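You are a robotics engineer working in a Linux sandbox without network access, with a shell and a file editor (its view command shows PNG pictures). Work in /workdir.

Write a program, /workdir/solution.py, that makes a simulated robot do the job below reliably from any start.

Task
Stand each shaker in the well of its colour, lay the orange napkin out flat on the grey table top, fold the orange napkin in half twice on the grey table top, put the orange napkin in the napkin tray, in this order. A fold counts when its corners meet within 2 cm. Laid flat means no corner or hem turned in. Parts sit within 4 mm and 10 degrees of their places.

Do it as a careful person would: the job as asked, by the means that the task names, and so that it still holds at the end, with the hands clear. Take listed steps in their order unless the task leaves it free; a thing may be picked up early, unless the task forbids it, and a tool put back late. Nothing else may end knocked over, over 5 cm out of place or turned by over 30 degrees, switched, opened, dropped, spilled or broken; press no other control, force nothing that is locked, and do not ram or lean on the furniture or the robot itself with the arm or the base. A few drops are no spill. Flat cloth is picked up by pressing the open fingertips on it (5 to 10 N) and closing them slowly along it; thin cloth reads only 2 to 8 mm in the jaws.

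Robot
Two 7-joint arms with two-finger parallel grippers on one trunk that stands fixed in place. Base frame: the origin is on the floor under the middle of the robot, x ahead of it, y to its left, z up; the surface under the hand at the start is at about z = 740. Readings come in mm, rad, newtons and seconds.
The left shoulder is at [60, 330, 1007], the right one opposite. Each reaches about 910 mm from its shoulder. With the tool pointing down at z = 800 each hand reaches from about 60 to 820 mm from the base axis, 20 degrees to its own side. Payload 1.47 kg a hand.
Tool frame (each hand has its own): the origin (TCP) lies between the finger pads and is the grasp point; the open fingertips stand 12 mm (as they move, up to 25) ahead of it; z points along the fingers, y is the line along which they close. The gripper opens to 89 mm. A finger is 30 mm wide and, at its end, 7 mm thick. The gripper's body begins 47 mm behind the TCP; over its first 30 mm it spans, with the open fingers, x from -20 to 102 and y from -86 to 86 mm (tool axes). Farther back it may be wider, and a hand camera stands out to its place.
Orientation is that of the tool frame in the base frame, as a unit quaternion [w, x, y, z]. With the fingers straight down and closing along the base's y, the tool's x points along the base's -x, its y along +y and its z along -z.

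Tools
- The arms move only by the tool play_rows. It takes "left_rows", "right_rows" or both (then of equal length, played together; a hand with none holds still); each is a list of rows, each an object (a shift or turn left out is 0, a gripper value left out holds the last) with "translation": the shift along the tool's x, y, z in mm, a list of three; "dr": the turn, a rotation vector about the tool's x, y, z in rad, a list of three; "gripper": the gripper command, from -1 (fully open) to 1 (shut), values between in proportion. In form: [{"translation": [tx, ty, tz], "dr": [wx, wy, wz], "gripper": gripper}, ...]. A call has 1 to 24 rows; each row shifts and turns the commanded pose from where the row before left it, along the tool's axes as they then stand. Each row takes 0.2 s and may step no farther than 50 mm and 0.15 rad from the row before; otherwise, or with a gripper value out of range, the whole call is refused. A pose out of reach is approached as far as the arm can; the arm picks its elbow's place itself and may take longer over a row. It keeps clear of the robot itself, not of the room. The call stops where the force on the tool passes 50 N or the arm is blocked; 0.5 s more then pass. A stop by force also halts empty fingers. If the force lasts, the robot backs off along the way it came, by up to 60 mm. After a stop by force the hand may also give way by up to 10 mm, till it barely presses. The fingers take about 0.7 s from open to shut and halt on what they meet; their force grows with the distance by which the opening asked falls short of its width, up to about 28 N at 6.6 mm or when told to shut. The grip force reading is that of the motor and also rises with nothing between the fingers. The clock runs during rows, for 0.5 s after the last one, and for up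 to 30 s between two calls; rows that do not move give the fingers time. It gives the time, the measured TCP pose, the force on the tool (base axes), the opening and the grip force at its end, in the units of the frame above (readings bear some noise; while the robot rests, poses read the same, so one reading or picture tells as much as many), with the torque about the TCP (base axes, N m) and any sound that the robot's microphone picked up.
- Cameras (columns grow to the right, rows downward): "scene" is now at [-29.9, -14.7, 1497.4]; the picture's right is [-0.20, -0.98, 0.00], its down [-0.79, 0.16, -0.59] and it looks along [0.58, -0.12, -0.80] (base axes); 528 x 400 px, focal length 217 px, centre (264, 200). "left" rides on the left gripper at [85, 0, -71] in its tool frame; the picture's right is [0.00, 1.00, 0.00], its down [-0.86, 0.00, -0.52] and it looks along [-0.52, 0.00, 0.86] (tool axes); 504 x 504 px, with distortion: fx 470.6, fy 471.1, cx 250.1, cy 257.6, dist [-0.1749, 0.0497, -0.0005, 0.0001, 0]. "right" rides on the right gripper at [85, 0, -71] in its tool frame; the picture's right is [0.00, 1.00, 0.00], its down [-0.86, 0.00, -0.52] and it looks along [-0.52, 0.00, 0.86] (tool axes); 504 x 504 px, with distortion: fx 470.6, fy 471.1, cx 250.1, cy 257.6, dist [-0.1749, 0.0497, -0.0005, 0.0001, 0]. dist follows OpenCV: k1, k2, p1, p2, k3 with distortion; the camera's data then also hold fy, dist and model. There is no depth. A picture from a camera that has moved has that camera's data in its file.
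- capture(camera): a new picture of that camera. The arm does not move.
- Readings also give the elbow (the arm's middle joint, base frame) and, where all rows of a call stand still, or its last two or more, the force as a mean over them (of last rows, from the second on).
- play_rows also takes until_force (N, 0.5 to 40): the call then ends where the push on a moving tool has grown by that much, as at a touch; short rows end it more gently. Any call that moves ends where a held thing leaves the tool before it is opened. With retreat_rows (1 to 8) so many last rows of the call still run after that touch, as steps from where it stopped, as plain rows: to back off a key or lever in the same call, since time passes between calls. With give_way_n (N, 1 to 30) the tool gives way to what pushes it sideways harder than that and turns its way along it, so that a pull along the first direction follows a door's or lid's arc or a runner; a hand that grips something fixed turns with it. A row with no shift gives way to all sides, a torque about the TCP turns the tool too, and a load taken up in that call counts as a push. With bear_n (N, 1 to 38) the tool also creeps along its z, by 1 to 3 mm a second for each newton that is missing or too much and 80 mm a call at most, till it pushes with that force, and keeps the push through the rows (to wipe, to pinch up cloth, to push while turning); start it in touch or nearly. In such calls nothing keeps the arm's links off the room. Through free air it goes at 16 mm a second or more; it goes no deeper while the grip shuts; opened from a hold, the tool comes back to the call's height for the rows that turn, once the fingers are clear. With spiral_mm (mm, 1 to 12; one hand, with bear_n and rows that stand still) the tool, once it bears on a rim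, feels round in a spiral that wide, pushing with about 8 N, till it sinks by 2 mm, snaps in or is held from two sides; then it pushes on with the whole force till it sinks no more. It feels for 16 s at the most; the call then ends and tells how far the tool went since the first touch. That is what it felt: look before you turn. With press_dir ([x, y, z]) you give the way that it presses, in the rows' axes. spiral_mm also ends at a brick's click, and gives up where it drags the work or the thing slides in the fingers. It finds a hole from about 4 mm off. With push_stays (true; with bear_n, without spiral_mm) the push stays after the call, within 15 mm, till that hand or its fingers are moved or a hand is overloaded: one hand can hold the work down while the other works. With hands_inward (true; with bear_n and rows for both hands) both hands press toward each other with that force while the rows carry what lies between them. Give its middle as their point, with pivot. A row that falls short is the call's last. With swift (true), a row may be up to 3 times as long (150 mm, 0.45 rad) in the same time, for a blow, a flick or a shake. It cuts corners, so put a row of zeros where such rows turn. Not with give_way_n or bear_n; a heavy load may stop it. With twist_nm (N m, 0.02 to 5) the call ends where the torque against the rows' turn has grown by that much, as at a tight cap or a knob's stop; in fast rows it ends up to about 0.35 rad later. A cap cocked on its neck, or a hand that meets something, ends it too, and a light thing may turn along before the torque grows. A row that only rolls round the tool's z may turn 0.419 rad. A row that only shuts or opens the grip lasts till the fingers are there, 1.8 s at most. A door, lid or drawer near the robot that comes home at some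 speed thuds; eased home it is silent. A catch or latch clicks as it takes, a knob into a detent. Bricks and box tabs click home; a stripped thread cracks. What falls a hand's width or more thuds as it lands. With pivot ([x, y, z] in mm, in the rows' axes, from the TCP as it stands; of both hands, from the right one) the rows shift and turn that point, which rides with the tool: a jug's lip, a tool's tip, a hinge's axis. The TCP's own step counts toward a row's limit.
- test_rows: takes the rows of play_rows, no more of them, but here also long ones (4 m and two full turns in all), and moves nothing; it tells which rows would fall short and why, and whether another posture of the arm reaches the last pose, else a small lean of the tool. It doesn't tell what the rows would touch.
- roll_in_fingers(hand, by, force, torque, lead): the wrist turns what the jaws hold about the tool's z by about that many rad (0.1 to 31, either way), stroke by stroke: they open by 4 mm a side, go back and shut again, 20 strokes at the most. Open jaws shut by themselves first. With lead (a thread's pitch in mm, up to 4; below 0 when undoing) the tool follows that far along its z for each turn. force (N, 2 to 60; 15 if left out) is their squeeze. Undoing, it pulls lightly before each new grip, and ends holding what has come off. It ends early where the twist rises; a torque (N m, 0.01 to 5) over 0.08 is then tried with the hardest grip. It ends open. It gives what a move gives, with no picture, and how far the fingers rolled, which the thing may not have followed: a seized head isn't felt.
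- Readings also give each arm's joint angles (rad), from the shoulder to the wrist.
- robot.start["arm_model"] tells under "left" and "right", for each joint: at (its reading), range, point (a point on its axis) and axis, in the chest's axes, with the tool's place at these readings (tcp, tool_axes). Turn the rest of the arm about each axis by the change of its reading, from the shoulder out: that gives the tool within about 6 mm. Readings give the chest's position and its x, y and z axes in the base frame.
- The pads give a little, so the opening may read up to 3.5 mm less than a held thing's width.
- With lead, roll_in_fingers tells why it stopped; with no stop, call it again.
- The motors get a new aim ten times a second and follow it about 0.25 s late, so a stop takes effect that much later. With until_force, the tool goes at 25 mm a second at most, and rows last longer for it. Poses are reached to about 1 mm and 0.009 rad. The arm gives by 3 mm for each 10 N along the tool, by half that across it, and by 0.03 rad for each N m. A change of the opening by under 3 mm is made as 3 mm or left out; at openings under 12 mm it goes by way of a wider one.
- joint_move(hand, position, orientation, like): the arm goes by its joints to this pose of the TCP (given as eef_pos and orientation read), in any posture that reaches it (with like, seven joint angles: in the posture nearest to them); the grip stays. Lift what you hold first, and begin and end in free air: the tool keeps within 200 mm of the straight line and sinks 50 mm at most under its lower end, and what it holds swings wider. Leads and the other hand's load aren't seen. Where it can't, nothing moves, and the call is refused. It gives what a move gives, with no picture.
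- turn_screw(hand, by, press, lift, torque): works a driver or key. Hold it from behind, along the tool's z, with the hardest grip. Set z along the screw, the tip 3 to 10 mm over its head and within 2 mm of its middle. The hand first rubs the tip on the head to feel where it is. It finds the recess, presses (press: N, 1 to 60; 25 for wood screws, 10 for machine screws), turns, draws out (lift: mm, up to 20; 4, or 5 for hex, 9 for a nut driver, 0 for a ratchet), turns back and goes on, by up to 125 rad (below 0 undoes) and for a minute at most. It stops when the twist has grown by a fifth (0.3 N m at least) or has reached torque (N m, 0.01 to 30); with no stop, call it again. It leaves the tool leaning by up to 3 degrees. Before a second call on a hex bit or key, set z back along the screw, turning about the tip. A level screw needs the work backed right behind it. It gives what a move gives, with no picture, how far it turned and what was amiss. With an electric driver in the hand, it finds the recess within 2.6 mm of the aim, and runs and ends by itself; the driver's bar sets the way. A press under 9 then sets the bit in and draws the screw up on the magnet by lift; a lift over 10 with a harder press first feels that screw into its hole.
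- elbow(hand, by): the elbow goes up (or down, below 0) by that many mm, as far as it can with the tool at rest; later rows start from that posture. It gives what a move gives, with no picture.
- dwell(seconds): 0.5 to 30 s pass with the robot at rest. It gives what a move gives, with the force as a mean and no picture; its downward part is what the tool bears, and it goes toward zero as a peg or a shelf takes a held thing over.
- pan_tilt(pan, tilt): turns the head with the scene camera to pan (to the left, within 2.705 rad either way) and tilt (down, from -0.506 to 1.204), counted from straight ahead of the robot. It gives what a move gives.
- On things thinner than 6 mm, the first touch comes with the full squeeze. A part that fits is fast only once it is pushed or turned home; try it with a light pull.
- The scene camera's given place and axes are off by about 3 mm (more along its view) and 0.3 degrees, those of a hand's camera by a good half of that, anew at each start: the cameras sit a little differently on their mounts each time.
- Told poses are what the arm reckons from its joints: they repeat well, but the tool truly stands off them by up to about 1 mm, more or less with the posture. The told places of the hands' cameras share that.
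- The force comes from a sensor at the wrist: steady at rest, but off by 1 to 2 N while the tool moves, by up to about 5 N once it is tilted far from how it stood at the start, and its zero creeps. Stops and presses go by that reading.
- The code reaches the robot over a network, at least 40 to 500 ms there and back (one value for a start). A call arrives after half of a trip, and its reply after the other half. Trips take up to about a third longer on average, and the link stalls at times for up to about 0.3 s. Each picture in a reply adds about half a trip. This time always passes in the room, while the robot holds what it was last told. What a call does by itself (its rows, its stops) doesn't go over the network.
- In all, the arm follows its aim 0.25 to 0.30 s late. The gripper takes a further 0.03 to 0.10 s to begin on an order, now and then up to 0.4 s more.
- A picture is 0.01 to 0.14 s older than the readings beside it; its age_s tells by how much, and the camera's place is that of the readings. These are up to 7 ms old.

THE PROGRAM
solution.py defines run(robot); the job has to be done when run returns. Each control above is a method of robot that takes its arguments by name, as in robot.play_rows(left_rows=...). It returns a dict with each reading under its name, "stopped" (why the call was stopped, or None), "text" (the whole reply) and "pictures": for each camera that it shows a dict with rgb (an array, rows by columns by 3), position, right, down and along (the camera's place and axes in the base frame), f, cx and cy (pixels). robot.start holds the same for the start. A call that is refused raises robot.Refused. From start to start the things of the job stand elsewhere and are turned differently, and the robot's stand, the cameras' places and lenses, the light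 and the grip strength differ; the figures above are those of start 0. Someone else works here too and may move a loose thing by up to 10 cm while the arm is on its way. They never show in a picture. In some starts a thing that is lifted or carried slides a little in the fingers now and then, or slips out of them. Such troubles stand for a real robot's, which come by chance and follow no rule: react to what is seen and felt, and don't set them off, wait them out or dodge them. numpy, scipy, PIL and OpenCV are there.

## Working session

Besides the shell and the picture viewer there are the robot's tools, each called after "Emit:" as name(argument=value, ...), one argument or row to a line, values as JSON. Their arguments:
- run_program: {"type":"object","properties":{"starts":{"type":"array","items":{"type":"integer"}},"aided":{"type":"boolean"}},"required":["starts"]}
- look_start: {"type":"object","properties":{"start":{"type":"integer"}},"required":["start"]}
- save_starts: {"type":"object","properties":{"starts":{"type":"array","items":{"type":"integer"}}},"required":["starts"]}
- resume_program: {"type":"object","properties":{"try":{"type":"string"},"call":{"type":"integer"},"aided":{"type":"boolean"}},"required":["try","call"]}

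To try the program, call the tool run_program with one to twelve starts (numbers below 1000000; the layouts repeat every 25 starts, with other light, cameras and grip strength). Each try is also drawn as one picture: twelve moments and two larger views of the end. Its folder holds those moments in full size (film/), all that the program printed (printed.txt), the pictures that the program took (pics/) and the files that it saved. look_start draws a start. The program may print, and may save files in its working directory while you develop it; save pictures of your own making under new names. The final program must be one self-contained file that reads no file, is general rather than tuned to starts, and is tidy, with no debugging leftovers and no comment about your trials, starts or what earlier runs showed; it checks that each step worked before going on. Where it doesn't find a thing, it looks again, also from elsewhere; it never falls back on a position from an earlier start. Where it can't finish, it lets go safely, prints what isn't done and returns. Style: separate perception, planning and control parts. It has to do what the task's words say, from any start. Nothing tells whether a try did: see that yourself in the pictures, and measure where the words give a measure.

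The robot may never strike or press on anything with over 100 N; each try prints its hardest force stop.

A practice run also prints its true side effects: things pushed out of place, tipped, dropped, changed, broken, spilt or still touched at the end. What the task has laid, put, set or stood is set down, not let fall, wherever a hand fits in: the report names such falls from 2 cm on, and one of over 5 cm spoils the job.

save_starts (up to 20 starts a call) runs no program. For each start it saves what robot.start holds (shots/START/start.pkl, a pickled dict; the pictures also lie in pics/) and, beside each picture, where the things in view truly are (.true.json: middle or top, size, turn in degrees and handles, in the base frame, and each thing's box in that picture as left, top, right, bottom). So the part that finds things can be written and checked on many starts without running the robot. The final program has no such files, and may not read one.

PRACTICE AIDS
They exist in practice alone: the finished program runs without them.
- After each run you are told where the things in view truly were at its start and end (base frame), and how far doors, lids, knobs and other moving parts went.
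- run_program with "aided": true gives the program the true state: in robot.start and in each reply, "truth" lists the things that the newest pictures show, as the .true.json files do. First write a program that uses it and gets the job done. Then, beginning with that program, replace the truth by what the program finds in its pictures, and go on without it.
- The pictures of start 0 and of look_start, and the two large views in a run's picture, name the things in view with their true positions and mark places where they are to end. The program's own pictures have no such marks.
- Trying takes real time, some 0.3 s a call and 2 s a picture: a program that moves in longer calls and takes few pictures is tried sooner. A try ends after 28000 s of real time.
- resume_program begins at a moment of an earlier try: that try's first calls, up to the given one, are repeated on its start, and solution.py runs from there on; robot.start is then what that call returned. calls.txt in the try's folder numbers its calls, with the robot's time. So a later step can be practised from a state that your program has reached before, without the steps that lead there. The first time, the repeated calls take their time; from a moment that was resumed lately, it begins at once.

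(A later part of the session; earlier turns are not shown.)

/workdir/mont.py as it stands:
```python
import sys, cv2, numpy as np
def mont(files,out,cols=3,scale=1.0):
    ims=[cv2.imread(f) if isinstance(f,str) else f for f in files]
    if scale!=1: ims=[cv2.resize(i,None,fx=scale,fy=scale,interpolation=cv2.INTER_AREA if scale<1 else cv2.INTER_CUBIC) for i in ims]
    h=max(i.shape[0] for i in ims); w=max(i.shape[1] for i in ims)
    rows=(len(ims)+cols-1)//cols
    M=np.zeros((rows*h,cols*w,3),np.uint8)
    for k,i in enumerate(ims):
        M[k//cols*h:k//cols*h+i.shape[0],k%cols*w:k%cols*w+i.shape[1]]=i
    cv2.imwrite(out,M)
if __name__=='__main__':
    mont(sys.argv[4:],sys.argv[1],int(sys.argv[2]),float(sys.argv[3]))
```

```bash
cd /workdir; tail -5 runs/024_start1/log.txt | cut -c1-200; for s in 3 5; do echo "=== $s"; sed -n '/plan_work_area/,$p' runs/024_start$s/log.txt | sed 's/array//g' | cut -c1-330; done
```

```text
                         ~~~~~~~~~~~~^^^^^^^^^^^^^^^^^^^^^^^^^^^^^^^^^^^^^^^^^^^^^^^^^^^^^^^^^^^^^^^^^
  File "solution.py", line 1267, in grasp_shaker
    raise Trouble(f"the {colour} shaker is not in the fingers")
<run_path>.Trouble: the black shaker is not in the fingers

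=== 3
 133.5 = plan_work_area Slab(centre=([ 418., -100.]), yaw=0.0, size=(273.0, 273.0), top=740.0)
 133.5 > spread_napkin call 91 []
 140.0    n0140.png area 0.381  len [220.6 178.9 237.5  68.8] gaps [ 7.2 24.5 18.4  4.1] rag 41.7 mid [ 365.3 -330.5] [([290, -403], 0.96), ([430, -437], 1.0), ([467, -254], 0.34), ([370, -271], 0.58), ([271, -250], 0.92)]
 140.0    TRUTH  [[270, -247, 741], [290, -402, 743], [429, -437, 741], [431, -249, 741]] 0.4 790.0 sides [156, 143, 188, 161] diag 248 208
 140.0 = plan_spread Spread(corners={'left': Corner(tip=([ 270.6, -249.9]), outward=([-0.3,  0.9]), quality=0.9216331545524764, along=752, bared=60.0), 'right': Corner(tip=([ 289.8, -402.9]), outward=([-0., -1.]), quality=0.9598591059497722, along=108, bared=53.0)}, yaws={'left': 0.3278718370311542, 'right': -0.01939622349750402
 140.0 > hang_and_lay call 93 []
 142.5 > take_corner call 94 ['left', 0.3278718370311542, 0]
 147.0    n0147c.png area 0.093 cut len [136.3  75.5  67.   97.4] gaps [ 7.  13.8  1.5  3.7] rag 5.8 mid [ 300.3 -301.9] [([270, -248], 0.92)]
 154.4    rub ('l', (38.0, 0.0), ([ 278.4, -269.8,  766. ]), 1.5, ([0. , 0.5, 8.4]))
 156.1    carry ('l', ([-1. ,  1.5, -5.3]), 1.5)
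 156.1 > take_corner call 100 ['right', -0.019396223497504028, 0]
 158.6    n0158c.png area 0.111 cut len [105.   64.7 135.3  77.5] gaps [ 5.9  0.6  0.6 13.7] rag 12.1 mid [ 311.1 -348.1] [([279, -396], 1.0)]
 166.6    rub ('r', (38.0, 0.0), ([ 285.1, -376.7,  765.7]), 2.0, ([-2.8,  0.8, 14.5]))
 170.7    carry ('l', ([-0.7, -1.4, -0.7]), 1.5) ('r', ([ 1.7,  0.3, -4. ]), 2.0)
 175.1 = pull_taut 220.3064575050762
 177.2    carry ('l', ([0.4, 1.4, 0.5]), 1.5) ('r', ([ 0.3, -0.3,  0.3]), 2.0)
 181.7    carry ('l', ([-1.1,  0. ,  1.5]), 1.5) ('r', ([-0.5, -0. ,  1.2]), 2.0)
 188.0    rub ('l', (0.0, 40.0), ([306.2,  23.9, 765.8]), 40.5, ([ 0.4, -0.4,  3.4])) ('r', (0.0, 40.0), ([ 306.6, -224.2,  765.1]), 40.0, ([ 0.6, -0.3,  3.3]))
 192.5    n0192.png area 0.972  len [275.  271.8 262.5 269.8] gaps [11.9  3.  10.2 16.5] rag 13.2 mid [430.5 -97.6] [([569, -233], 0.98)]
 192.5    TRUTH  [[296, 23, 747], [301, -224, 741], [569, -233, 741], [549, 25, 765]] 0.96 765.0 sides [247, 268, 260, 254] diag 374 352
 192.5 > smooth_corner call 117 []
 201.5    rub ('r', (16.0, 42.0), ([ 309.4, -218.3,  765. ]), 42.0, ([0. , 0.4, 6.2]))
 202.6 > smooth_corner call 122 []
 214.9    rub ('l', (16.0, 42.0), ([547.2,  23.5, 765.3]), 42.5, ([-0.4, -0.5,  5.9]))
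 216.0 > smooth_corner call 128 []
 229.4    rub ('r', (16.0, 42.0), ([310.1,  25.4, 765. ]), 42.5, ([ 0.1, -1.8,  7.3]))
 233.2    n0233.png area 0.999  len [272.6 271.6 269.1 272.8] gaps [1.4 1.5 0.7 1.1] rag 4.4 mid [430.9 -89.5] [([296, -226], 0.95), ([569, -224], 1.0), ([564, 47], 0.81), ([289, 45], 1.0)]
 233.2    TRUTH  [[288, 49, 741], [295, -225, 741], [569, -225, 741], [558, 44, 759]] 0.99 759.0 sides [274, 274, 270, 271] diag 392 377
 236.0    n0236.png area 0.998  len [272.6 271.4 268.6 273.2] gaps [1.6 1.6 1.7 1. ] rag 4.9 mid [429.7 -89.4] [([295, -226], 0.85), ([567, -225], 1.0), ([562, 46], 0.73), ([288, 46], 0.97)]
 236.0    TRUTH  [[288, 49, 741], [295, -225, 741], [569, -225, 741], [558, 44, 759]] 0.99 759.0 sides [274, 274, 270, 271] diag 392 377
 240.1    n0240.png area 0.998  len [272.5 271.7 269.1 272.6] gaps [1.2 2.  0.5 0.7] rag 4.2 mid [432.3 -88.7] [([298, -226], 0.91), ([570, -224], 1.0), ([565, 49], 0.84), ([291, 46], 0.99)]
 240.1    TRUTH  [[288, 49, 741], [295, -225, 741], [569, -225, 741], [558, 44, 759]] 0.99 759.0 sides [274, 274, 270, 271] diag 392 377
 240.1 = without_camera_error Quad(corners=([[ 296.7, -224.9],       [ 569.2, -223.3],       [ 563. ,   48.1],       [ 294.1,   48. ]]))
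 240.1 = plan_first_fold Fold(pinches={'left': Stroke(start=([423.8,  31.1]), end=([423.8,  31.1]), yaw=1.5868951698008087, gaps=(42.0, 0.0)), 'right': Stroke(start=([ 427.7, -207.1]), end=([ 427.7, -207.1]), yaw=-1.5546974837889846, gaps=(42.0, 0.0))}, lead=([1., 0.]), end=([ 463., -100.]), turn=-0.016098843005912133, way=((155
 240.1 > make_fold call 140 []
 255.0    rub ('l', (42.0, 0.0), ([425.1,  30.8, 766.3]), 2.0, ([0.6, 1.4, 7.9])) ('r', (42.0, 0.0), ([ 429.3, -207.4,  765.9]), 2.0, ([ 0. , -1.1,  7.4]))
 258.5    carry ('l', ([-0.7, -0.2, -3.8]), 2.0) ('r', ([-0.9,  0. , -3. ]), 2.0)
 262.2    carry ('l', ([-0. , -0.9,  0.6]), 2.0) ('r', ([-0.1,  0.9,  0.2]), 2.0)
 269.3    n0269.png area 0.505  len [136.1 274.2 134.2 276.5] gaps [3.2 0.5 2.4 1.1] rag 2.3 mid [ 408.8 -100.8] [([344, -240], 0.91), ([478, -238], 1.0), ([476, 36], 0.99), ([340, 36], 0.99)]
 269.3    TRUTH  [[341, 39, 741], [343, -235, 741], [344, -241, 741], [342, 36, 741]] 0.5 747.0 sides [274, 6, 277, 3] diag 280 271
 273.7    n0273.png area 0.504  len [135.7 273.6 134.6 276.8] gaps [3.  0.2 2.  1.7] rag 2.2 mid [ 411.7 -100.4] [([347, -241], 0.97), ([481, -237], 1.0), ([479, 36], 0.97), ([343, 36], 0.95)]
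 273.7    TRUTH  [[341, 39, 741], [343, -235, 741], [344, -241, 741], [342, 36, 741]] 0.5 747.0 sides [274, 6, 277, 3] diag 280 271
 273.7 = without_camera_error Quad(corners=([[ 342.6, -238.4],       [ 478.4, -235.7],       [ 476.8,   38.1],       [ 342.4,   38.2]]))
 273.7 = plan_second_fold Fold(pinches={'right': Stroke(start=([ 410.1, -106.4]), end=([ 410.1, -106.4]), yaw=0.0032879550299591553, gaps=(46.0, 0.0))}, lead=([-0.,  1.]), end=([ 441.6, -360.8]), turn=-1.6280857318806108, way=((155, 135, 0.0), (135, 112, 0.0), (105, 98, 0.0), (15, 22, 0.3), (0, 10, 0.45)))
 273.7 > make_fold call 153 []
 289.4    rub ('r', (46.0, 0.0), ([ 410.9, -105.1,  766.5]), 5.9, ([-0.5,  0.8,  7.9]))
 294.3    carry ('r', ([-0.6, -0.4, -2.4]), 3.3)
 298.0    carry ('r', ([-0.4,  0.3, -0.1]), 3.5)
 305.0    n0305.png area 0.263  len [139.3 133.8 141.3 142.4] gaps [1.7 0.2 1.6 5.9] rag 5.3 mid [ 389.2 -363.3] [([322, -435], 0.96), ([462, -430], 0.99), ([457, -294], 0.76), ([315, -300], 0.33)]
 305.0    TRUTH  [[334, -289, 741], [320, -302, 746], [317, -298, 745], [315, -301, 744]] 0.27 758.0 sides [20, 5, 4, 23] diag 20 5
 305.0 > put_in_tray call 163 []
 317.1    rub ('r', (42.0, 0.0), ([ 446.4, -362.4,  767.5]), 11.2, ([ 1.2, -0.8,  8.3]))
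 321.2    carry ('r', ([-1. ,  0.9, -1.3]), 9.9)
 328.9    n0328.png area 0.278  len [144.2 136.6 145.  149.1] gaps [8.7 0.3 4.4 8.8] rag 6.2 mid [ 587.3 -381.3] [([537, -467], 0.4), ([671, -433], 0.99)]
 328.9    TRUTH  [[516, -317, 749], [516, -342, 767], [513, -332, 770], [512, -334, 770]] 0.26 771.0 sides [31, 11, 2, 27] diag 26 9
 331.2 done
=== 5
 171.8 = plan_work_area Slab(centre=([ 418., -100.]), yaw=0.0, size=(273.0, 273.0), top=740.0)
 171.8 > spread_napkin call 98 []
 178.0    n0178.png area 0.383  len [215.4 161.7 228.3 102.7] gaps [ 3.8 21.2 23.   4.4] rag 47.9 mid [ 384.9 -344.4] [([292, -420], 0.99), ([418, -439], 1.0), ([462, -258], 1.0), ([311, -258], 0.91), ([260, -328], 0.36)]
 178.0    TRUTH  [[311, -257, 741], [293, -422, 743], [419, -439, 745], [465, -257, 743]] 0.4 799.0 sides [166, 127, 188, 154] diag 212 238
 178.0 = plan_spread Spread(corners={'left': Corner(tip=([ 310.5, -257.8]), outward=([0.1, 1. ]), quality=0.9063292225784224, along=773, bared=51.0), 'right': Corner(tip=([ 291.8, -420.5]), outward=([-0.3, -0.9]), quality=0.9909721466848304, along=116, bared=60.0)}, yaws={'left': -0.0704108387261817, 'right': -0.3426822321237983
 178.0 > hang_and_lay call 100 []
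 180.3 > take_corner call 101 ['left', -0.0704108387261817, 0]
 184.8    n0184c.png area 0.081 cut len [ 97.8  31.7  93.4 104.6] gaps [14.6  0.4  5.8  4.6] rag 35.4 mid [ 320.7 -318.3] [([313, -257], 0.92)]
 191.9    rub ('l', (38.0, 0.0), ([ 312.7, -280.2,  765.9]), 1.6, ([-0.2, -0.9,  7.5]))
 193.5    carry ('l', ([-0.5,  2.8, -6.4]), 1.6)
 193.5 > take_corner call 107 ['right', -0.34268223212379834, 0]
 196.0    n0196c.png area 0.109 cut len [108.1  51.5 118.5  92.2] gaps [8.  2.3 2.3 7.3] rag 15.9 mid [ 326.2 -367. ] [([286, -420], 0.99)]
 203.8    rub ('r', (38.0, 0.0), ([ 296.2, -400.9,  765.8]), 2.0, ([0.4, 1.1, 8. ]))
 207.8    carry ('l', ([-1.2, -0.3, -0.3]), 1.6) ('r', ([-1.5,  1.2, -4. ]), 2.0)
 213.5 = pull_taut 226.6564575050762
 215.1    carry ('l', ([0.7, 1.2, 0.8]), 1.6) ('r', ([-0.2, -1.6,  1.5]), 2.0)
 219.5    carry ('l', ([ 1.5,  1.4, -0.6]), 1.6) ('r', ([-0.9, -1.4,  0. ]), 2.0)
 225.4    rub ('l', (0.0, 40.0), ([305.9,  29.1, 765.1]), 40.4, ([-0.3, -0.9,  4.4])) ('r', (0.0, 40.0), ([ 303.8, -228.8,  765.2]), 40.0, ([0.5, 0.5, 5.7]))
 229.8    n0229.png area 0.906  len [238.7 261.5 264.7 274.4] gaps [ 2.5  0.2 13.4  9. ] rag 15.9 mid [ 419.1 -107.6] [([295, -239], 0.97), ([550, -240], 0.94), ([560, 4], 1.0)]
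 229.8    TRUTH  [[295, 25, 741], [295, -242, 741], [537, -244, 741], [562, 4, 743]] 0.9 761.0 sides [267, 242, 249, 268] diag 362 363
 229.8 = plan_spread Spread(corners={'left': Corner(tip=([560.2,   4.4]), outward=([0.9, 0.5]), quality=0.9970820998147516, along=723, bared=59.0), 'right': Corner(tip=([ 550.1, -239.8]), outward=([ 0.8, -0.6]), quality=0.9359186334863306, along=470, bared=60.0)}, yaws={'left': -1.0617660141192409, 'right': 0.9112534345851198}, 
 229.8 > hang_and_lay call 125 []
 232.6 > take_corner call 126 ['left', -1.0617660141192409, 1]
 235.8    n0235c.png area 0.116 cut len [ 75.1  91.7  92.8 113.7] gaps [0.8 0.7 1.1 3.7] rag 3.0 mid [512.2 -33.7] [([563, 4], 0.99)]
 247.0    rub ('l', (44.0, 0.0), ([536. , -14.5, 765.8]), 2.0, ([0. , 0. , 7.2]))
 248.3    carry ('l', ([-2.3,  1.5, -5.1]), 2.0)
 248.3 > take_corner call 132 ['right', 0.9112534345851198, 1]
 251.1    n0251c.png area 0.103 cut len [92.1 94.5 79.6 84.4] gaps [0.  4.8 0.6 0.6] rag 2.7 mid [ 503.6 -195.2] [([552, -242], 0.77)]
 259.2    rub ('r', (44.0, 0.0), ([ 526.8, -222. ,  766.2]), 2.0, ([-0.3,  0.5,  8.6]))
 262.8    carry ('l', ([-0.9,  0.4, -0.2]), 2.0) ('r', ([-0.1,  0.9, -3.7]), 2.0)
 269.9 = pull_taut 210.22904050710667
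 271.5    carry ('l', ([ 1.5,  1.4, -0.2]), 2.0) ('r', ([ 0.7, -2.3, -0.2]), 2.0)
 275.9    carry ('l', ([-0.7,  0.8,  0.3]), 2.0) ('r', ([ 0.5, -0.3,  2.2]), 2.0)
 282.1    rub ('l', (0.0, 40.0), ([524.3,  19.7, 765.4]), 40.0, ([-0.9, -1.4,  4.3])) ('r', (0.0, 40.0), ([ 524.8, -219.6,  766. ]), 40.4, ([-0.8,  2.1,  4.4]))
 286.7    n0286.png area 0.890  len [216.6 272.6 276.2 271.7] gaps [ 3.5  5.8 12.6  7.4] rag 8.6 mid [ 420.7 -104.3] [([319, -251], 0.99), ([527, -227], 0.4), ([541, 44], 0.86), ([283, 10], 0.33)]
 286.7    TRUTH  [[281, 8, 741], [318, -254, 741], [499, -218, 741], [542, 45, 741]] 0.89 763.0 sides [265, 185, 266, 264] diag 314 374
 286.7 = plan_spread None
 286.7 > draw_out call 151 [2]
 286.7 Trying again: no plan
 286.7 > let_go call 151 []
 290.6    n0290.png area 0.891  len [216.6 272.7 276.4 271.7] gaps [ 3.6  5.5 12.9  7.5] rag 8.7 mid [ 420.4 -104. ] [([319, -250], 0.98), ([541, 44], 0.9), ([281, 10], 0.45)]
 290.6    TRUTH  [[281, 8, 741], [318, -254, 741], [499, -218, 741], [542, 45, 741]] 0.89 763.0 sides [265, 185, 266, 264] diag 314 374
 290.6 = plan_spread Spread(corners={'left': Corner(tip=([281.4,   9.9]), outward=([-0.9,  0.5]), quality=0.4527681396553538, along=998, bared=35.0), 'right': Corner(tip=([ 318.9, -250.3]), outward=([-0.6, -0.8]), quality=0.9757173929856621, along=250, bared=60.0)}, yaws={'left': 1.0170142606140256, 'right': -0.6502021159686491}
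 290.6 > hang_and_lay call 155 []
 293.4 > take_corner call 156 ['left', 1.0170142606140256, 1]
 296.7    n0296c.png area 0.116 cut len [ 79.4 107.1  91.4  93.7] gaps [1.8 0.7 0.6 5. ] rag 3.6 mid [328.1 -29.3] [([282, 10], 0.39)]
 304.3    rub ('l', (44.0, 0.0), ([311.6,  -8.5, 765.5]), 0.0, ([-0.3,  0.1,  8.5]))
 305.9    n0305c.png area 0.097 cut len [94.6 78.1 92.1 76.3] gaps [2.8 7.  1.2 0.5] rag 8.6 mid [323.5 -13.6] [([279, 20], 0.98)]
 319.1    rub ('l', (44.0, 0.0), ([304.1,  -3.1, 765.9]), 6.0, ([-0.3,  0.7,  8.9]))
 320.3    carry ('l', ([-1.1,  0.7, -3.7]), 2.0)
 320.3 > take_corner call 167 ['right', -0.6502021159686491, 1]
 322.7    n0322c.png area 0.117 cut len [127.7  62.5 135.2  69. ] gaps [0.8 1.  0.8 1.5] rag 2.2 mid [ 342.3 -193.9] [([281, -231], 0.99)]
 322.7 Trying again: the napkin's corner is not where it lay
 322.7 > let_go call 169 []
 329.3    n0329.png area 0.903  len [237.6 270.4 276.5 266.7] gaps [ 5.2  1.8 17.4 37.6] rag 26.7 mid [396.2 -87.6] [([281, -228], 0.98), ([516, -210], 0.42), ([517, 54], 0.89)]
 329.3    TRUTH  [[306, 3, 741], [280, -232, 741], [504, -209, 741], [518, 55, 742]] 0.92 758.0 sides [236, 225, 264, 218] diag 290 373
 329.3 = plan_spread Spread(corners={'left': Corner(tip=([517.4,  54.1]), outward=([0.5, 0.9]), quality=0.8863505259644312, along=692, bared=40.0), 'right': Corner(tip=([ 515.8, -209.8]), outward=([ 0.7, -0.8]), quality=0.4230649832048545, along=424, bared=23.0)}, yaws={'left': -0.5145477617656224, 'right': 0.7125787803084926}, 
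 329.3 > hang_and_lay call 174 []
 332.0 > take_corner call 175 ['left', -0.5145477617656224, 1]
 335.3    n0335c.png area 0.119 cut len [105.8  87.3  97.   86.5] gaps [0.3 1.9 3.8 0.8] rag 3.4 mid [478.9   8.1] [([520, 55], 0.86)]
 343.4    rub ('l', (44.0, 0.0), ([504.9,  23.3, 765.7]), 2.4, ([-1.2,  0.9,  9.4]))
 344.8    carry ('l', ([-1.8,  1.4, -4.6]), 2.4)
 344.8 > take_corner call 181 ['right', 0.7125787803084926, 1]
 347.6    n0347c.png area 0.115 cut len [105.6  72.8 106.6  89.1] gaps [1.9 0.9 1.3 0.4] rag 6.6 mid [ 479.2 -161.1] [([534, -194], 0.26)]
 359.3    rub ('r', (44.0, 0.0), ([ 513. , -168.6,  766.4]), 5.6, ([-0.2,  0.2,  7.9]))
 363.1    STOPPED stopped in row 14 (right hand): the held thing left the tool; the commanded pose is now the measured one
 363.1    carry ('l', ([-0.6,  0.1, -0.3]), 2.4) ('r', ([-0.7,  1.1, -3.5]), 0.0)
 363.1 Trying again: the napkin has slipped from the right hand
 363.1 > let_go call 187 []
 363.9    STOPPED stopped in row 1 (right hand): the held thing left the tool; the commanded pose is now the measured one
 370.2    n0370.png area 0.241  len [160.9 122.7 128.9 156.1] gaps [27.9  1.5 24.3  9.4] rag 23.3 mid [373.4 -16. ] [([321, -78], 0.96), ([374, -94], 0.27), ([403, -91], 0.47), ([456, -53], 0.94), ([458, 11], 1.0), ([356, 58], 0.53), ([270, -17], 0.77)]
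 370.2    TRUTH  [[295, -53, 741], [460, 11, 743], [437, -30, 743], [309, -24, 746]] 0.26 792.0 sides [177, 47, 128, 33] diag 144 155
 370.2 = plan_spread Spread(corners={'left': Corner(tip=([356. ,  58.3]), outward=([-0.3,  1. ]), quality=0.5316098753077501, along=487, bared=42.0), 'right': Corner(tip=([321.2, -77.9]), outward=([ 0.3, -1. ]), quality=0.9621729239342023, along=82, bared=39.0)}, yaws={'left': 0.29626064566391985, 'right': 0.29552186479035014}, 
 370.2 > hang_and_lay call 192 []
 373.0 > take_corner call 193 ['left', 0.29626064566391985, 0]
 376.4    n0376c.png area 0.144 cut len [184.9 102.1 135.5  59.8] gaps [ 2.8 22.6 26.6  2.9] rag 17.8 mid [363.    8.4] []
 376.4 Trying again: the napkin's corner is not where it lay
 376.4 > let_go call 195 []
 379.9 TROUBLE Traceback (most recent call last):
  File "solution.py", line 1656, in run
    do_napkin(arms, world)
    ~~~~~~~~~^^^^^^^^^^^^^
  File "solution.py", line 1558, in do_napkin
    spread_napkin(arms, world)
    ~~~~~~~~~~~~~^^^^^^^^^^^^^
  File "solution.py", line 1631, in g
    r = f(*a, **k)
  File "solution.py", line 1498, in spread_napkin
    raise Trouble("the napkin does not come to lie flat")
<run_path>.Trouble: the napkin does not come to lie flat
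```

```bash
cd /workdir && for s in 6; do echo "=== $s"; sed -n '/plan_work_area/,$p' runs/024_start$s/log.txt | sed 's/array//g' | cut -c1-300; done; python3 mont.py m0.png 7 0.7 $(ls runs/024_start{3,5,6}/n0*[0-9].png)
```

```text
=== 6
 146.9 = plan_work_area Slab(centre=([ 410., -100.]), yaw=0.0, size=(273.0, 273.0), top=740.0)
 146.9 > spread_napkin call 95 []
 152.7    n0152.png area 0.413  len [243.1 165.8 174.4 143. ] gaps [21.6 23.9 23.2  5.9] rag 40.7 mid [ 390.2 -365.3] [([294, -442], 0.99), ([433, -478], 0.83), ([323, -294], 0.95)]
 152.7    TRUTH  [[322, -294, 741], [294, -443, 743], [432, -479, 741], [455, -282, 741]] 0.43 792.0 sides [152, 143, 198, 134] diag 215 228
 152.7 = plan_spread Spread(corners={'left': Corner(tip=([ 323.2, -293.8]), outward=([0.2, 1. ]), quality=0.9509197399679231, along=678, bared=51.0), 'right': Corner(tip=([ 294.3, -441.8]), outward=([-0.2, -1. ]), quality=0.9949391534699729, along=54, bared=50.0)}, yaws={'left': -0.15984015460398027
 152.7 > hang_and_lay call 97 []
 155.0 > take_corner call 98 ['left', -0.15984015460398027, 0]
 159.4    n0159c.png area 0.106 cut len [122.7 184.4 165.8 112.9] gaps [52.6  4.1 61.4 12.3] rag 21.2 mid [ 327.7 -335.4] [([324, -297], 0.94)]
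 167.2    rub ('l', (38.0, 0.0), ([ 321.2, -319.3,  766.8]), 1.1, ([-0.9,  1.7,  9.5]))
 168.8    carry ('l', ([-0.7,  1.7, -5.9]), 0.7)
 168.8 Trying again: the napkin has slipped from the left hand
 168.8 > let_go call 104 []
 175.7    n0175.png area 0.424  len [249.8 166.1 170.9 149. ] gaps [20.6 29.1 17.7 21.1] rag 38.0 mid [ 391.5 -362.1] [([289, -435], 0.97), ([434, -479], 0.88), ([320, -295], 0.52)]
 175.7    TRUTH  [[319, -296, 741], [289, -437, 743], [433, -480, 741], [459, -282, 741]] 0.43 791.0 sides [144, 150, 200, 141] diag 216 230
 175.7 = plan_spread Spread(corners={'left': Corner(tip=([ 319.7, -295.4]), outward=([0., 1.]), quality=0.5206611716078304, along=681, bared=43.0), 'right': Corner(tip=([ 288.8, -434.9]), outward=([-0.3, -0.9]), quality=0.9684230139668499, along=54, bared=56.0)}, yaws={'left': -0.013974989831200268,
 175.7 > hang_and_lay call 108 []
 178.0 > take_corner call 109 ['left', -0.013974989831200268, 0]
 182.4    n0182c.png area 0.135 cut len [124.2  92.7 116.   90.9] gaps [18.2  7.   3.6  4.8] rag 33.5 mid [ 327.9 -342.3] [([320, -299], 0.58)]
 190.2    rub ('l', (38.0, 0.0), ([ 320.9, -321.7,  766.9]), 1.9, ([-0.2,  0.7,  7.6]))
 191.8    carry ('l', ([-1. ,  0.2, -4.3]), 1.5)
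 191.8 > take_corner call 115 ['right', -0.3431489539770429, 0]
 194.2    n0194c.png area 0.118 cut len [102.4  81.4 127.5  75.5] gaps [ 0.5  0.9  0.7 10.2] rag 12.3 mid [ 320.6 -383.9] [([280, -426], 0.99)]
 202.1    rub ('r', (38.0, 0.0), ([ 289.8, -406.4,  766.3]), 1.9, ([0.9, 0.7, 6. ]))
 206.9    carry ('l', ([ 0.2, -0. , -0.1]), 1.5) ('r', ([ 0.6,  1.3, -4.1]), 1.9)
 210.5 = pull_taut 213.2064575050762
 212.3    carry ('l', ([ 0.2, -0.2,  0. ]), 1.5) ('r', ([-0.5, -1.8,  0.3]), 1.9)
 216.7    carry ('l', ([ 1.3, -0.6,  2.2]), 1.9) ('r', ([ 0.2, -0.1,  1. ]), 1.9)
 222.7    rub ('l', (0.0, 40.0), ([304. ,  19.2, 766. ]), 39.6, ([ 1.1, -0.3,  4. ])) ('r', (0.0, 40.0), ([ 302.7, -221. ,  765.9]), 40.0, ([1. , 0.3, 3.4]))
 227.1    n0227.png area 0.967  len [277.9 273.9 254.8 266.4] gaps [5.4 3.5 0.8 8.7] rag 7.5 mid [411.5 -84.5] [([293, -230], 0.97), ([565, -202], 0.98), ([521, 68], 0.99), ([278, 39], 0.72)]
 227.1    TRUTH  [[276, 36, 741], [292, -233, 741], [566, -202, 741], [520, 66, 745]] 0.96 755.0 sides [269, 276, 272, 246] diag 375 376
 227.1 = plan_spread Spread(corners={'left': Corner(tip=([277.7,  38.6]), outward=([-0.6,  0.8]), quality=0.7159221466598841, along=1002, bared=60.0), 'right': Corner(tip=([ 292.7, -230. ]), outward=([-0.7, -0.7]), quality=0.9651451961622224, along=203, bared=60.0)}, yaws={'left': 0.707405509603841,
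 227.1 > hang_and_lay call 131 []
 229.9 > take_corner call 132 ['left', 0.707405509603841, 1]
 233.1    n0233c.png area 0.106 cut len [92.9 91.7 90.5 77.1] gaps [2.1 0.4 0.4 0.4] rag 8.5 mid [321.3  -8.5] []
 233.1 Trying again: the napkin's corner is not where it lay
 233.1 > let_go call 134 []
 238.9    n0238.png area 0.967  len [278.  273.8 254.5 266.3] gaps [5.4 3.1 0.3 8.1] rag 7.4 mid [411.4 -85. ] [([293, -231], 0.99), ([565, -202], 0.98), ([521, 67], 0.99), ([277, 38], 0.64)]
 238.9    TRUTH  [[276, 36, 741], [292, -233, 741], [566, -202, 741], [520, 66, 745]] 0.96 755.0 sides [269, 276, 272, 246] diag 375 376
 238.9 = plan_spread Spread(corners={'left': Corner(tip=([277.2,  38.3]), outward=([-0.7,  0.8]), quality=0.640632256122862, along=987, bared=60.0), 'right': Corner(tip=([ 293.2, -230.8]), outward=([-0.6, -0.8]), quality=0.9885113355421759, along=187, bared=60.0)}, yaws={'left': 0.7165740000959926, 
 238.9 > hang_and_lay call 138 []
 242.0 > take_corner call 139 ['left', 0.7165740000959926, 1]
 245.0    n0245c.png area 0.106 cut len [92.6 91.1 89.8 78. ] gaps [2.4 0.6 0.3 0.7] rag 8.0 mid [321.   -8.8] []
 252.4    rub ('l', (44.0, 0.0), ([301.7,  10.6, 766.7]), 1.9, ([-0.6,  0.7,  7.8]))
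 253.6    carry ('l', ([-0.3,  1.1, -3.1]), 1.5)
 253.6 > take_corner call 145 ['right', -0.7071541130186736, 1]
 256.0    n0256c.png area 0.109 cut len [103.1  70.6 112.5  78.4] gaps [0.3 0.8 0.9 0.7] rag 1.2 mid [ 328.5 -178.7] [([279, -220], 1.0)]
 264.3    rub ('r', (44.0, 0.0), ([ 301.3, -191.8,  766.3]), 1.9, ([0. , 0.3, 4.9]))
 267.9    carry ('l', ([-0.4, -0.3,  0.5]), 1.5) ('r', ([ 0.5, -0.3, -2.2]), 1.9)
 275.0 = pull_taut 213.30404050710666
 276.6    carry ('l', ([ 0.3,  1.3, -0.3]), 1.5) ('r', ([ 0.5, -0.1,  0.5]), 1.9)
 281.1    carry ('l', ([1. , 0. , 0.2]), 1.5) ('r', ([ 2. ,  0.7, -0.7]), 1.9)
 286.9    rub ('l', (0.0, 40.0), ([303.6,  20.7, 766.1]), 40.0, ([ 0.6, -0.5,  3. ])) ('r', (0.0, 40.0), ([ 304.1, -219.5,  765.6]), 40.3, ([0.1, 1.3, 4. ]))
 291.2    n0291.png area 0.971  len [254.6 273.5 270.3 275.8] gaps [3.4 1.2 4.9 4.3] rag 4.2 mid [408.9 -95.3] [([285, -236], 0.93), ([538, -226], 0.98), ([541, 47], 0.84), ([273, 33], 0.97)]
 291.2    TRUTH  [[273, 32, 744], [284, -239, 741], [524, -226, 741], [539, 47, 744]] 0.96 757.0 sides [271, 240, 273, 266] diag 360 383
 291.2 = plan_spread Spread(corners={'left': Corner(tip=([273.2,  33.5]), outward=([-0.8,  0.6]), quality=0.9745034327737674, along=1064, bared=60.0), 'right': Corner(tip=([ 284.6, -236.1]), outward=([-0.7, -0.8]), quality=0.9320825886704687, along=267, bared=60.0)}, yaws={'left': 0.9047826431475041
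 291.2 > hang_and_lay call 164 []
 294.1 > take_corner call 165 ['left', 0.9047826431475041, 1]
 297.1    n0297c.png area 0.105 cut len [84.3 87.7 87.5 92.9] gaps [0.9 0.5 0.2 6.4] rag 4.7 mid [319.5 -10.7] [([275, 31], 0.89)]
 304.8    rub ('l', (44.0, 0.0), ([304. ,   9.9, 766.3]), 1.1, ([-0.2,  0.7,  8. ]))
 306.0    carry ('l', ([-1. ,  0. , -2.5]), 0.7)
 306.0 Trying again: the napkin has slipped from the left hand
 306.0 > let_go call 171 []
 311.8    n0311.png area 0.970  len [255.7 272.  272.6 274.6] gaps [3.3 1.8 6.9 5.9] rag 6.9 mid [398.3 -83.9] [([273, -224], 0.95), ([527, -214], 0.96), ([528, 57], 1.0), ([262, 44], 0.72)]
 311.8    TRUTH  [[261, 41, 744], [272, -227, 741], [513, -215, 741], [528, 56, 743]] 0.95 757.0 sides [268, 241, 271, 267] diag 359 382
 311.8 = plan_spread Spread(corners={'left': Corner(tip=([527.7,  57.2]), outward=([0.6, 0.8]), quality=0.9988341988086542, along=756, bared=60.0), 'right': Corner(tip=([ 527. , -214.3]), outward=([ 0.7, -0.7]), quality=0.957531024396674, along=483, bared=60.0)}, yaws={'left': -0.7006418372260717, '
 311.8 > hang_and_lay call 175 []
 314.6 > take_corner call 176 ['left', -0.7006418372260717, 1]
 317.6    n0317c.png area 0.107 cut len [97.  86.4 88.7 82.7] gaps [0.4 0.9 0.4 0.1] rag 0.8 mid [484.8  10. ] [([528, 54], 0.99)]
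 324.9    rub ('l', (44.0, 0.0), ([506.5,  28.5, 765.2]), 1.9, ([0.2, 1. , 7.9]))
 326.3    carry ('l', ([-1.5,  0.6, -5.6]), 1.9)
 326.3 > take_corner call 182 ['right', 0.8247834745378904, 1]
 328.9    n0328c.png area 0.110 cut len [101.5  80.9  93.4  84.2] gaps [0.5 2.  0.  0.5] rag 6.0 mid [ 486.4 -166.2] [([538, -205], 0.93)]
 337.2    rub ('r', (44.0, 0.0), ([ 513.3, -181.8,  765.7]), 0.0, ([-0.4, -0.9,  8.7]))
 343.5    n0343c.png area 0.113 cut len [93.1 80.9 93.2 99.1] gaps [2.7 2.5 0.2 0.5] rag 4.6 mid [ 494.8 -160.8] [([538, -196], 0.41)]
 351.5    rub ('r', (44.0, 0.0), ([ 515.1, -173.5,  766.1]), 1.5, ([ 0.2, -0.4,  8.8]))
 355.2    carry ('l', ([ 0.1, -1.2,  0.2]), 1.9) ('r', ([-0.8,  0. , -3.8]), 1.5)
 360.9 = pull_taut 203.72904050710667
 362.8    carry ('l', ([-0.3,  1.5, -0.1]), 1.9) ('r', ([-0.2, -0.7,  0.8]), 1.5)
 367.3    carry ('l', ([-1.6, -0.3, -1.7]), 1.9) ('r', ([-1.7, -0. , -1.5]), 1.5)
 373.2    rub ('l', (0.0, 40.0), ([511.5,  14.5, 764.6]), 40.0, ([-0.5, -0.9,  3.2])) ('r', (0.0, 40.0), ([ 511.2, -216.2,  765.8]), 39.6, ([-0.6,  0.5,  3.2]))
 374.2 TROUBLE Traceback (most recent call last):
  File "solution.py", line 1656, in run
    do_napkin(arms, world)
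    ~~~~~~~~~^^^^^^^^^^^^^
  File "solution.py", line 1558, in do_napkin
    spread_napkin(arms, world)
    ~~~~~~~~~~~~~^^^^^^^^^^^^^
  File "solution.py", line 1631, in g
    r = f(*a, **k)
  File "solution.py", line 1498, in spread_napkin
    raise Trouble("the napkin does not come to lie flat")
<run_path>.Trouble: the napkin does not come to lie flat
```

View /workdir/m0.png

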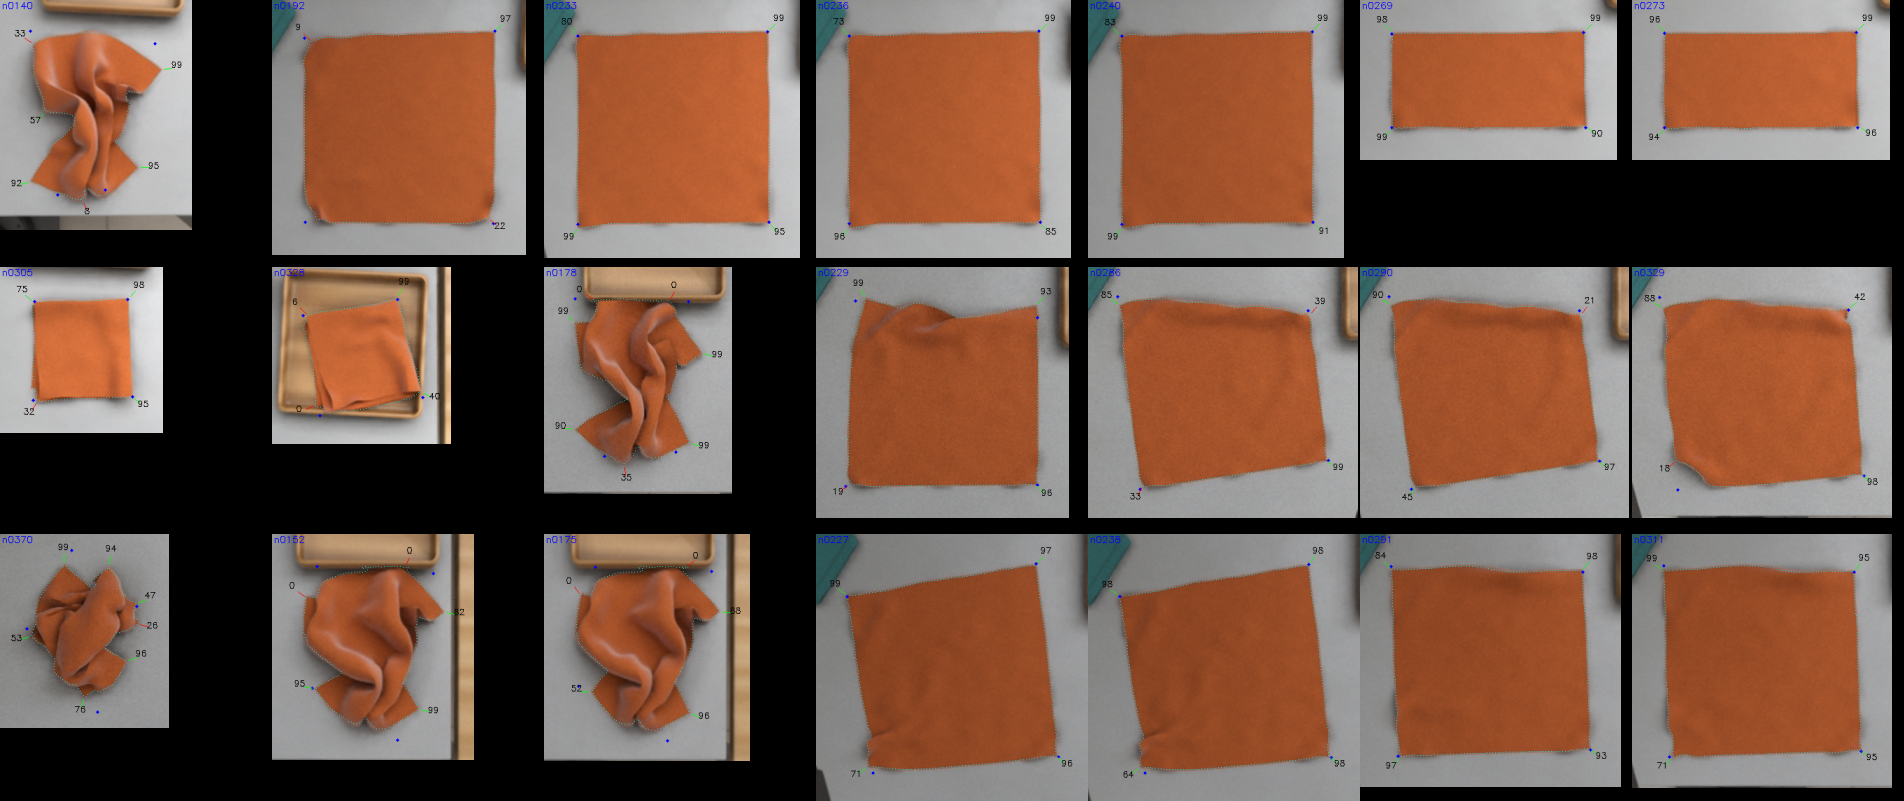

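```bash
cd /workdir && ls runs/009_start9/pics runs/008_start9/pics | tr '\n' ' '; cat runs/009_start9/log.txt | cut -c1-250; sed -n 22,40p runs/009_start9/calls.txt | tr '\n' ';'; python3 mont.py m0.png 3 1.0 $(ls runs/009_start9/pics/*.png | tail -3)
```

```text
runs/008_start9/pics: 000_left.json 000_left.png 000_right.json 000_right.png 000_scene.json 000_scene.png 004_scene.json 004_scene.png 006_left.json 006_left.png 007_right.json 007_right.png 010_left.json 010_left.png 011_right.json 011_right.png 015_right.json 015_right.png 021_right.json 021_right.png 022_scene.json 022_scene.png  runs/009_start9/pics: 000_left.json 000_left.png 000_right.json 000_right.png 000_scene.json 000_scene.png 004_scene.json 004_scene.png 006_left.json 006_left.png 007_right.json 007_right.png 010_left.json 010_left.png 011_right.json 011_right.png 015_right.json 015_right.png 021_right.json 021_right.png 023_right.json 023_right.png 032_right.json 032_right.png 038_right.json 038_right.png 040_right.json 040_right.png 041_scene.json 041_scene.png {'red': array([ 706.6, -104. ,  804. ]), 'blue': array([624. ,  31.4, 804. ]), 'green': array([556.4,  18.6, 804. ]), 'black': array([802.2, -60.3, 804. ]), 'yellow': array([507.7, -54.2, 804. ])}
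blue Transfer(cost=0.18277045187202515, hand='right', tilt=0.3490658503988659, pick_yaw=0.5698334417062176, place_yaw=0.1784312401664274) 15.3
DBG look blue right [ 1.4 -0.6] 0.7848738431930542
DBG grasp 35.3 [-1.   1.  -0.6]
DBG way [[625.0, 31.0, 773.0], [630.0, -104.0, 773.0], [710.0, -213.0, 773.0]]
DBG carry None
DBG well [-0.2 -0.4] [ 1.2 -1.5 61. ]
DBG seat [ 0.  -0.1  1.9] [-0.5 -0.2  0.1]
black Transfer(cost=0.4112366839159524, hand='right', tilt=0.5235987755982988, pick_yaw=0.34855013315855327, place_yaw=0.20218162960597724) 45.8
DBG look black right [-0.2  0.8] 0.7371434569358826
DBG grasp 35.5 [ 0.1  1.5 -0.4]
DBG way [[802.0, -60.0, 821.0], [728.0, -134.0, 821.0], [654.0, -208.0, 821.0]]
DBG carry stopped in row 5 (right hand): the held thing left the tool; the commanded pose is now the measured one
TROUBLE the black shaker has left the fingers
22 44.3 s play_rows;23 45.8 s play_rows;24 48.1 s play_rows;25 48.5 s capture;26 50.6 s play_rows;27 54.6 s play_rows;28 56.5 s play_rows;29 56.9 s capture;30 59.2 s play_rows;31 59.6 s capture;32 60.2 s capture;
```

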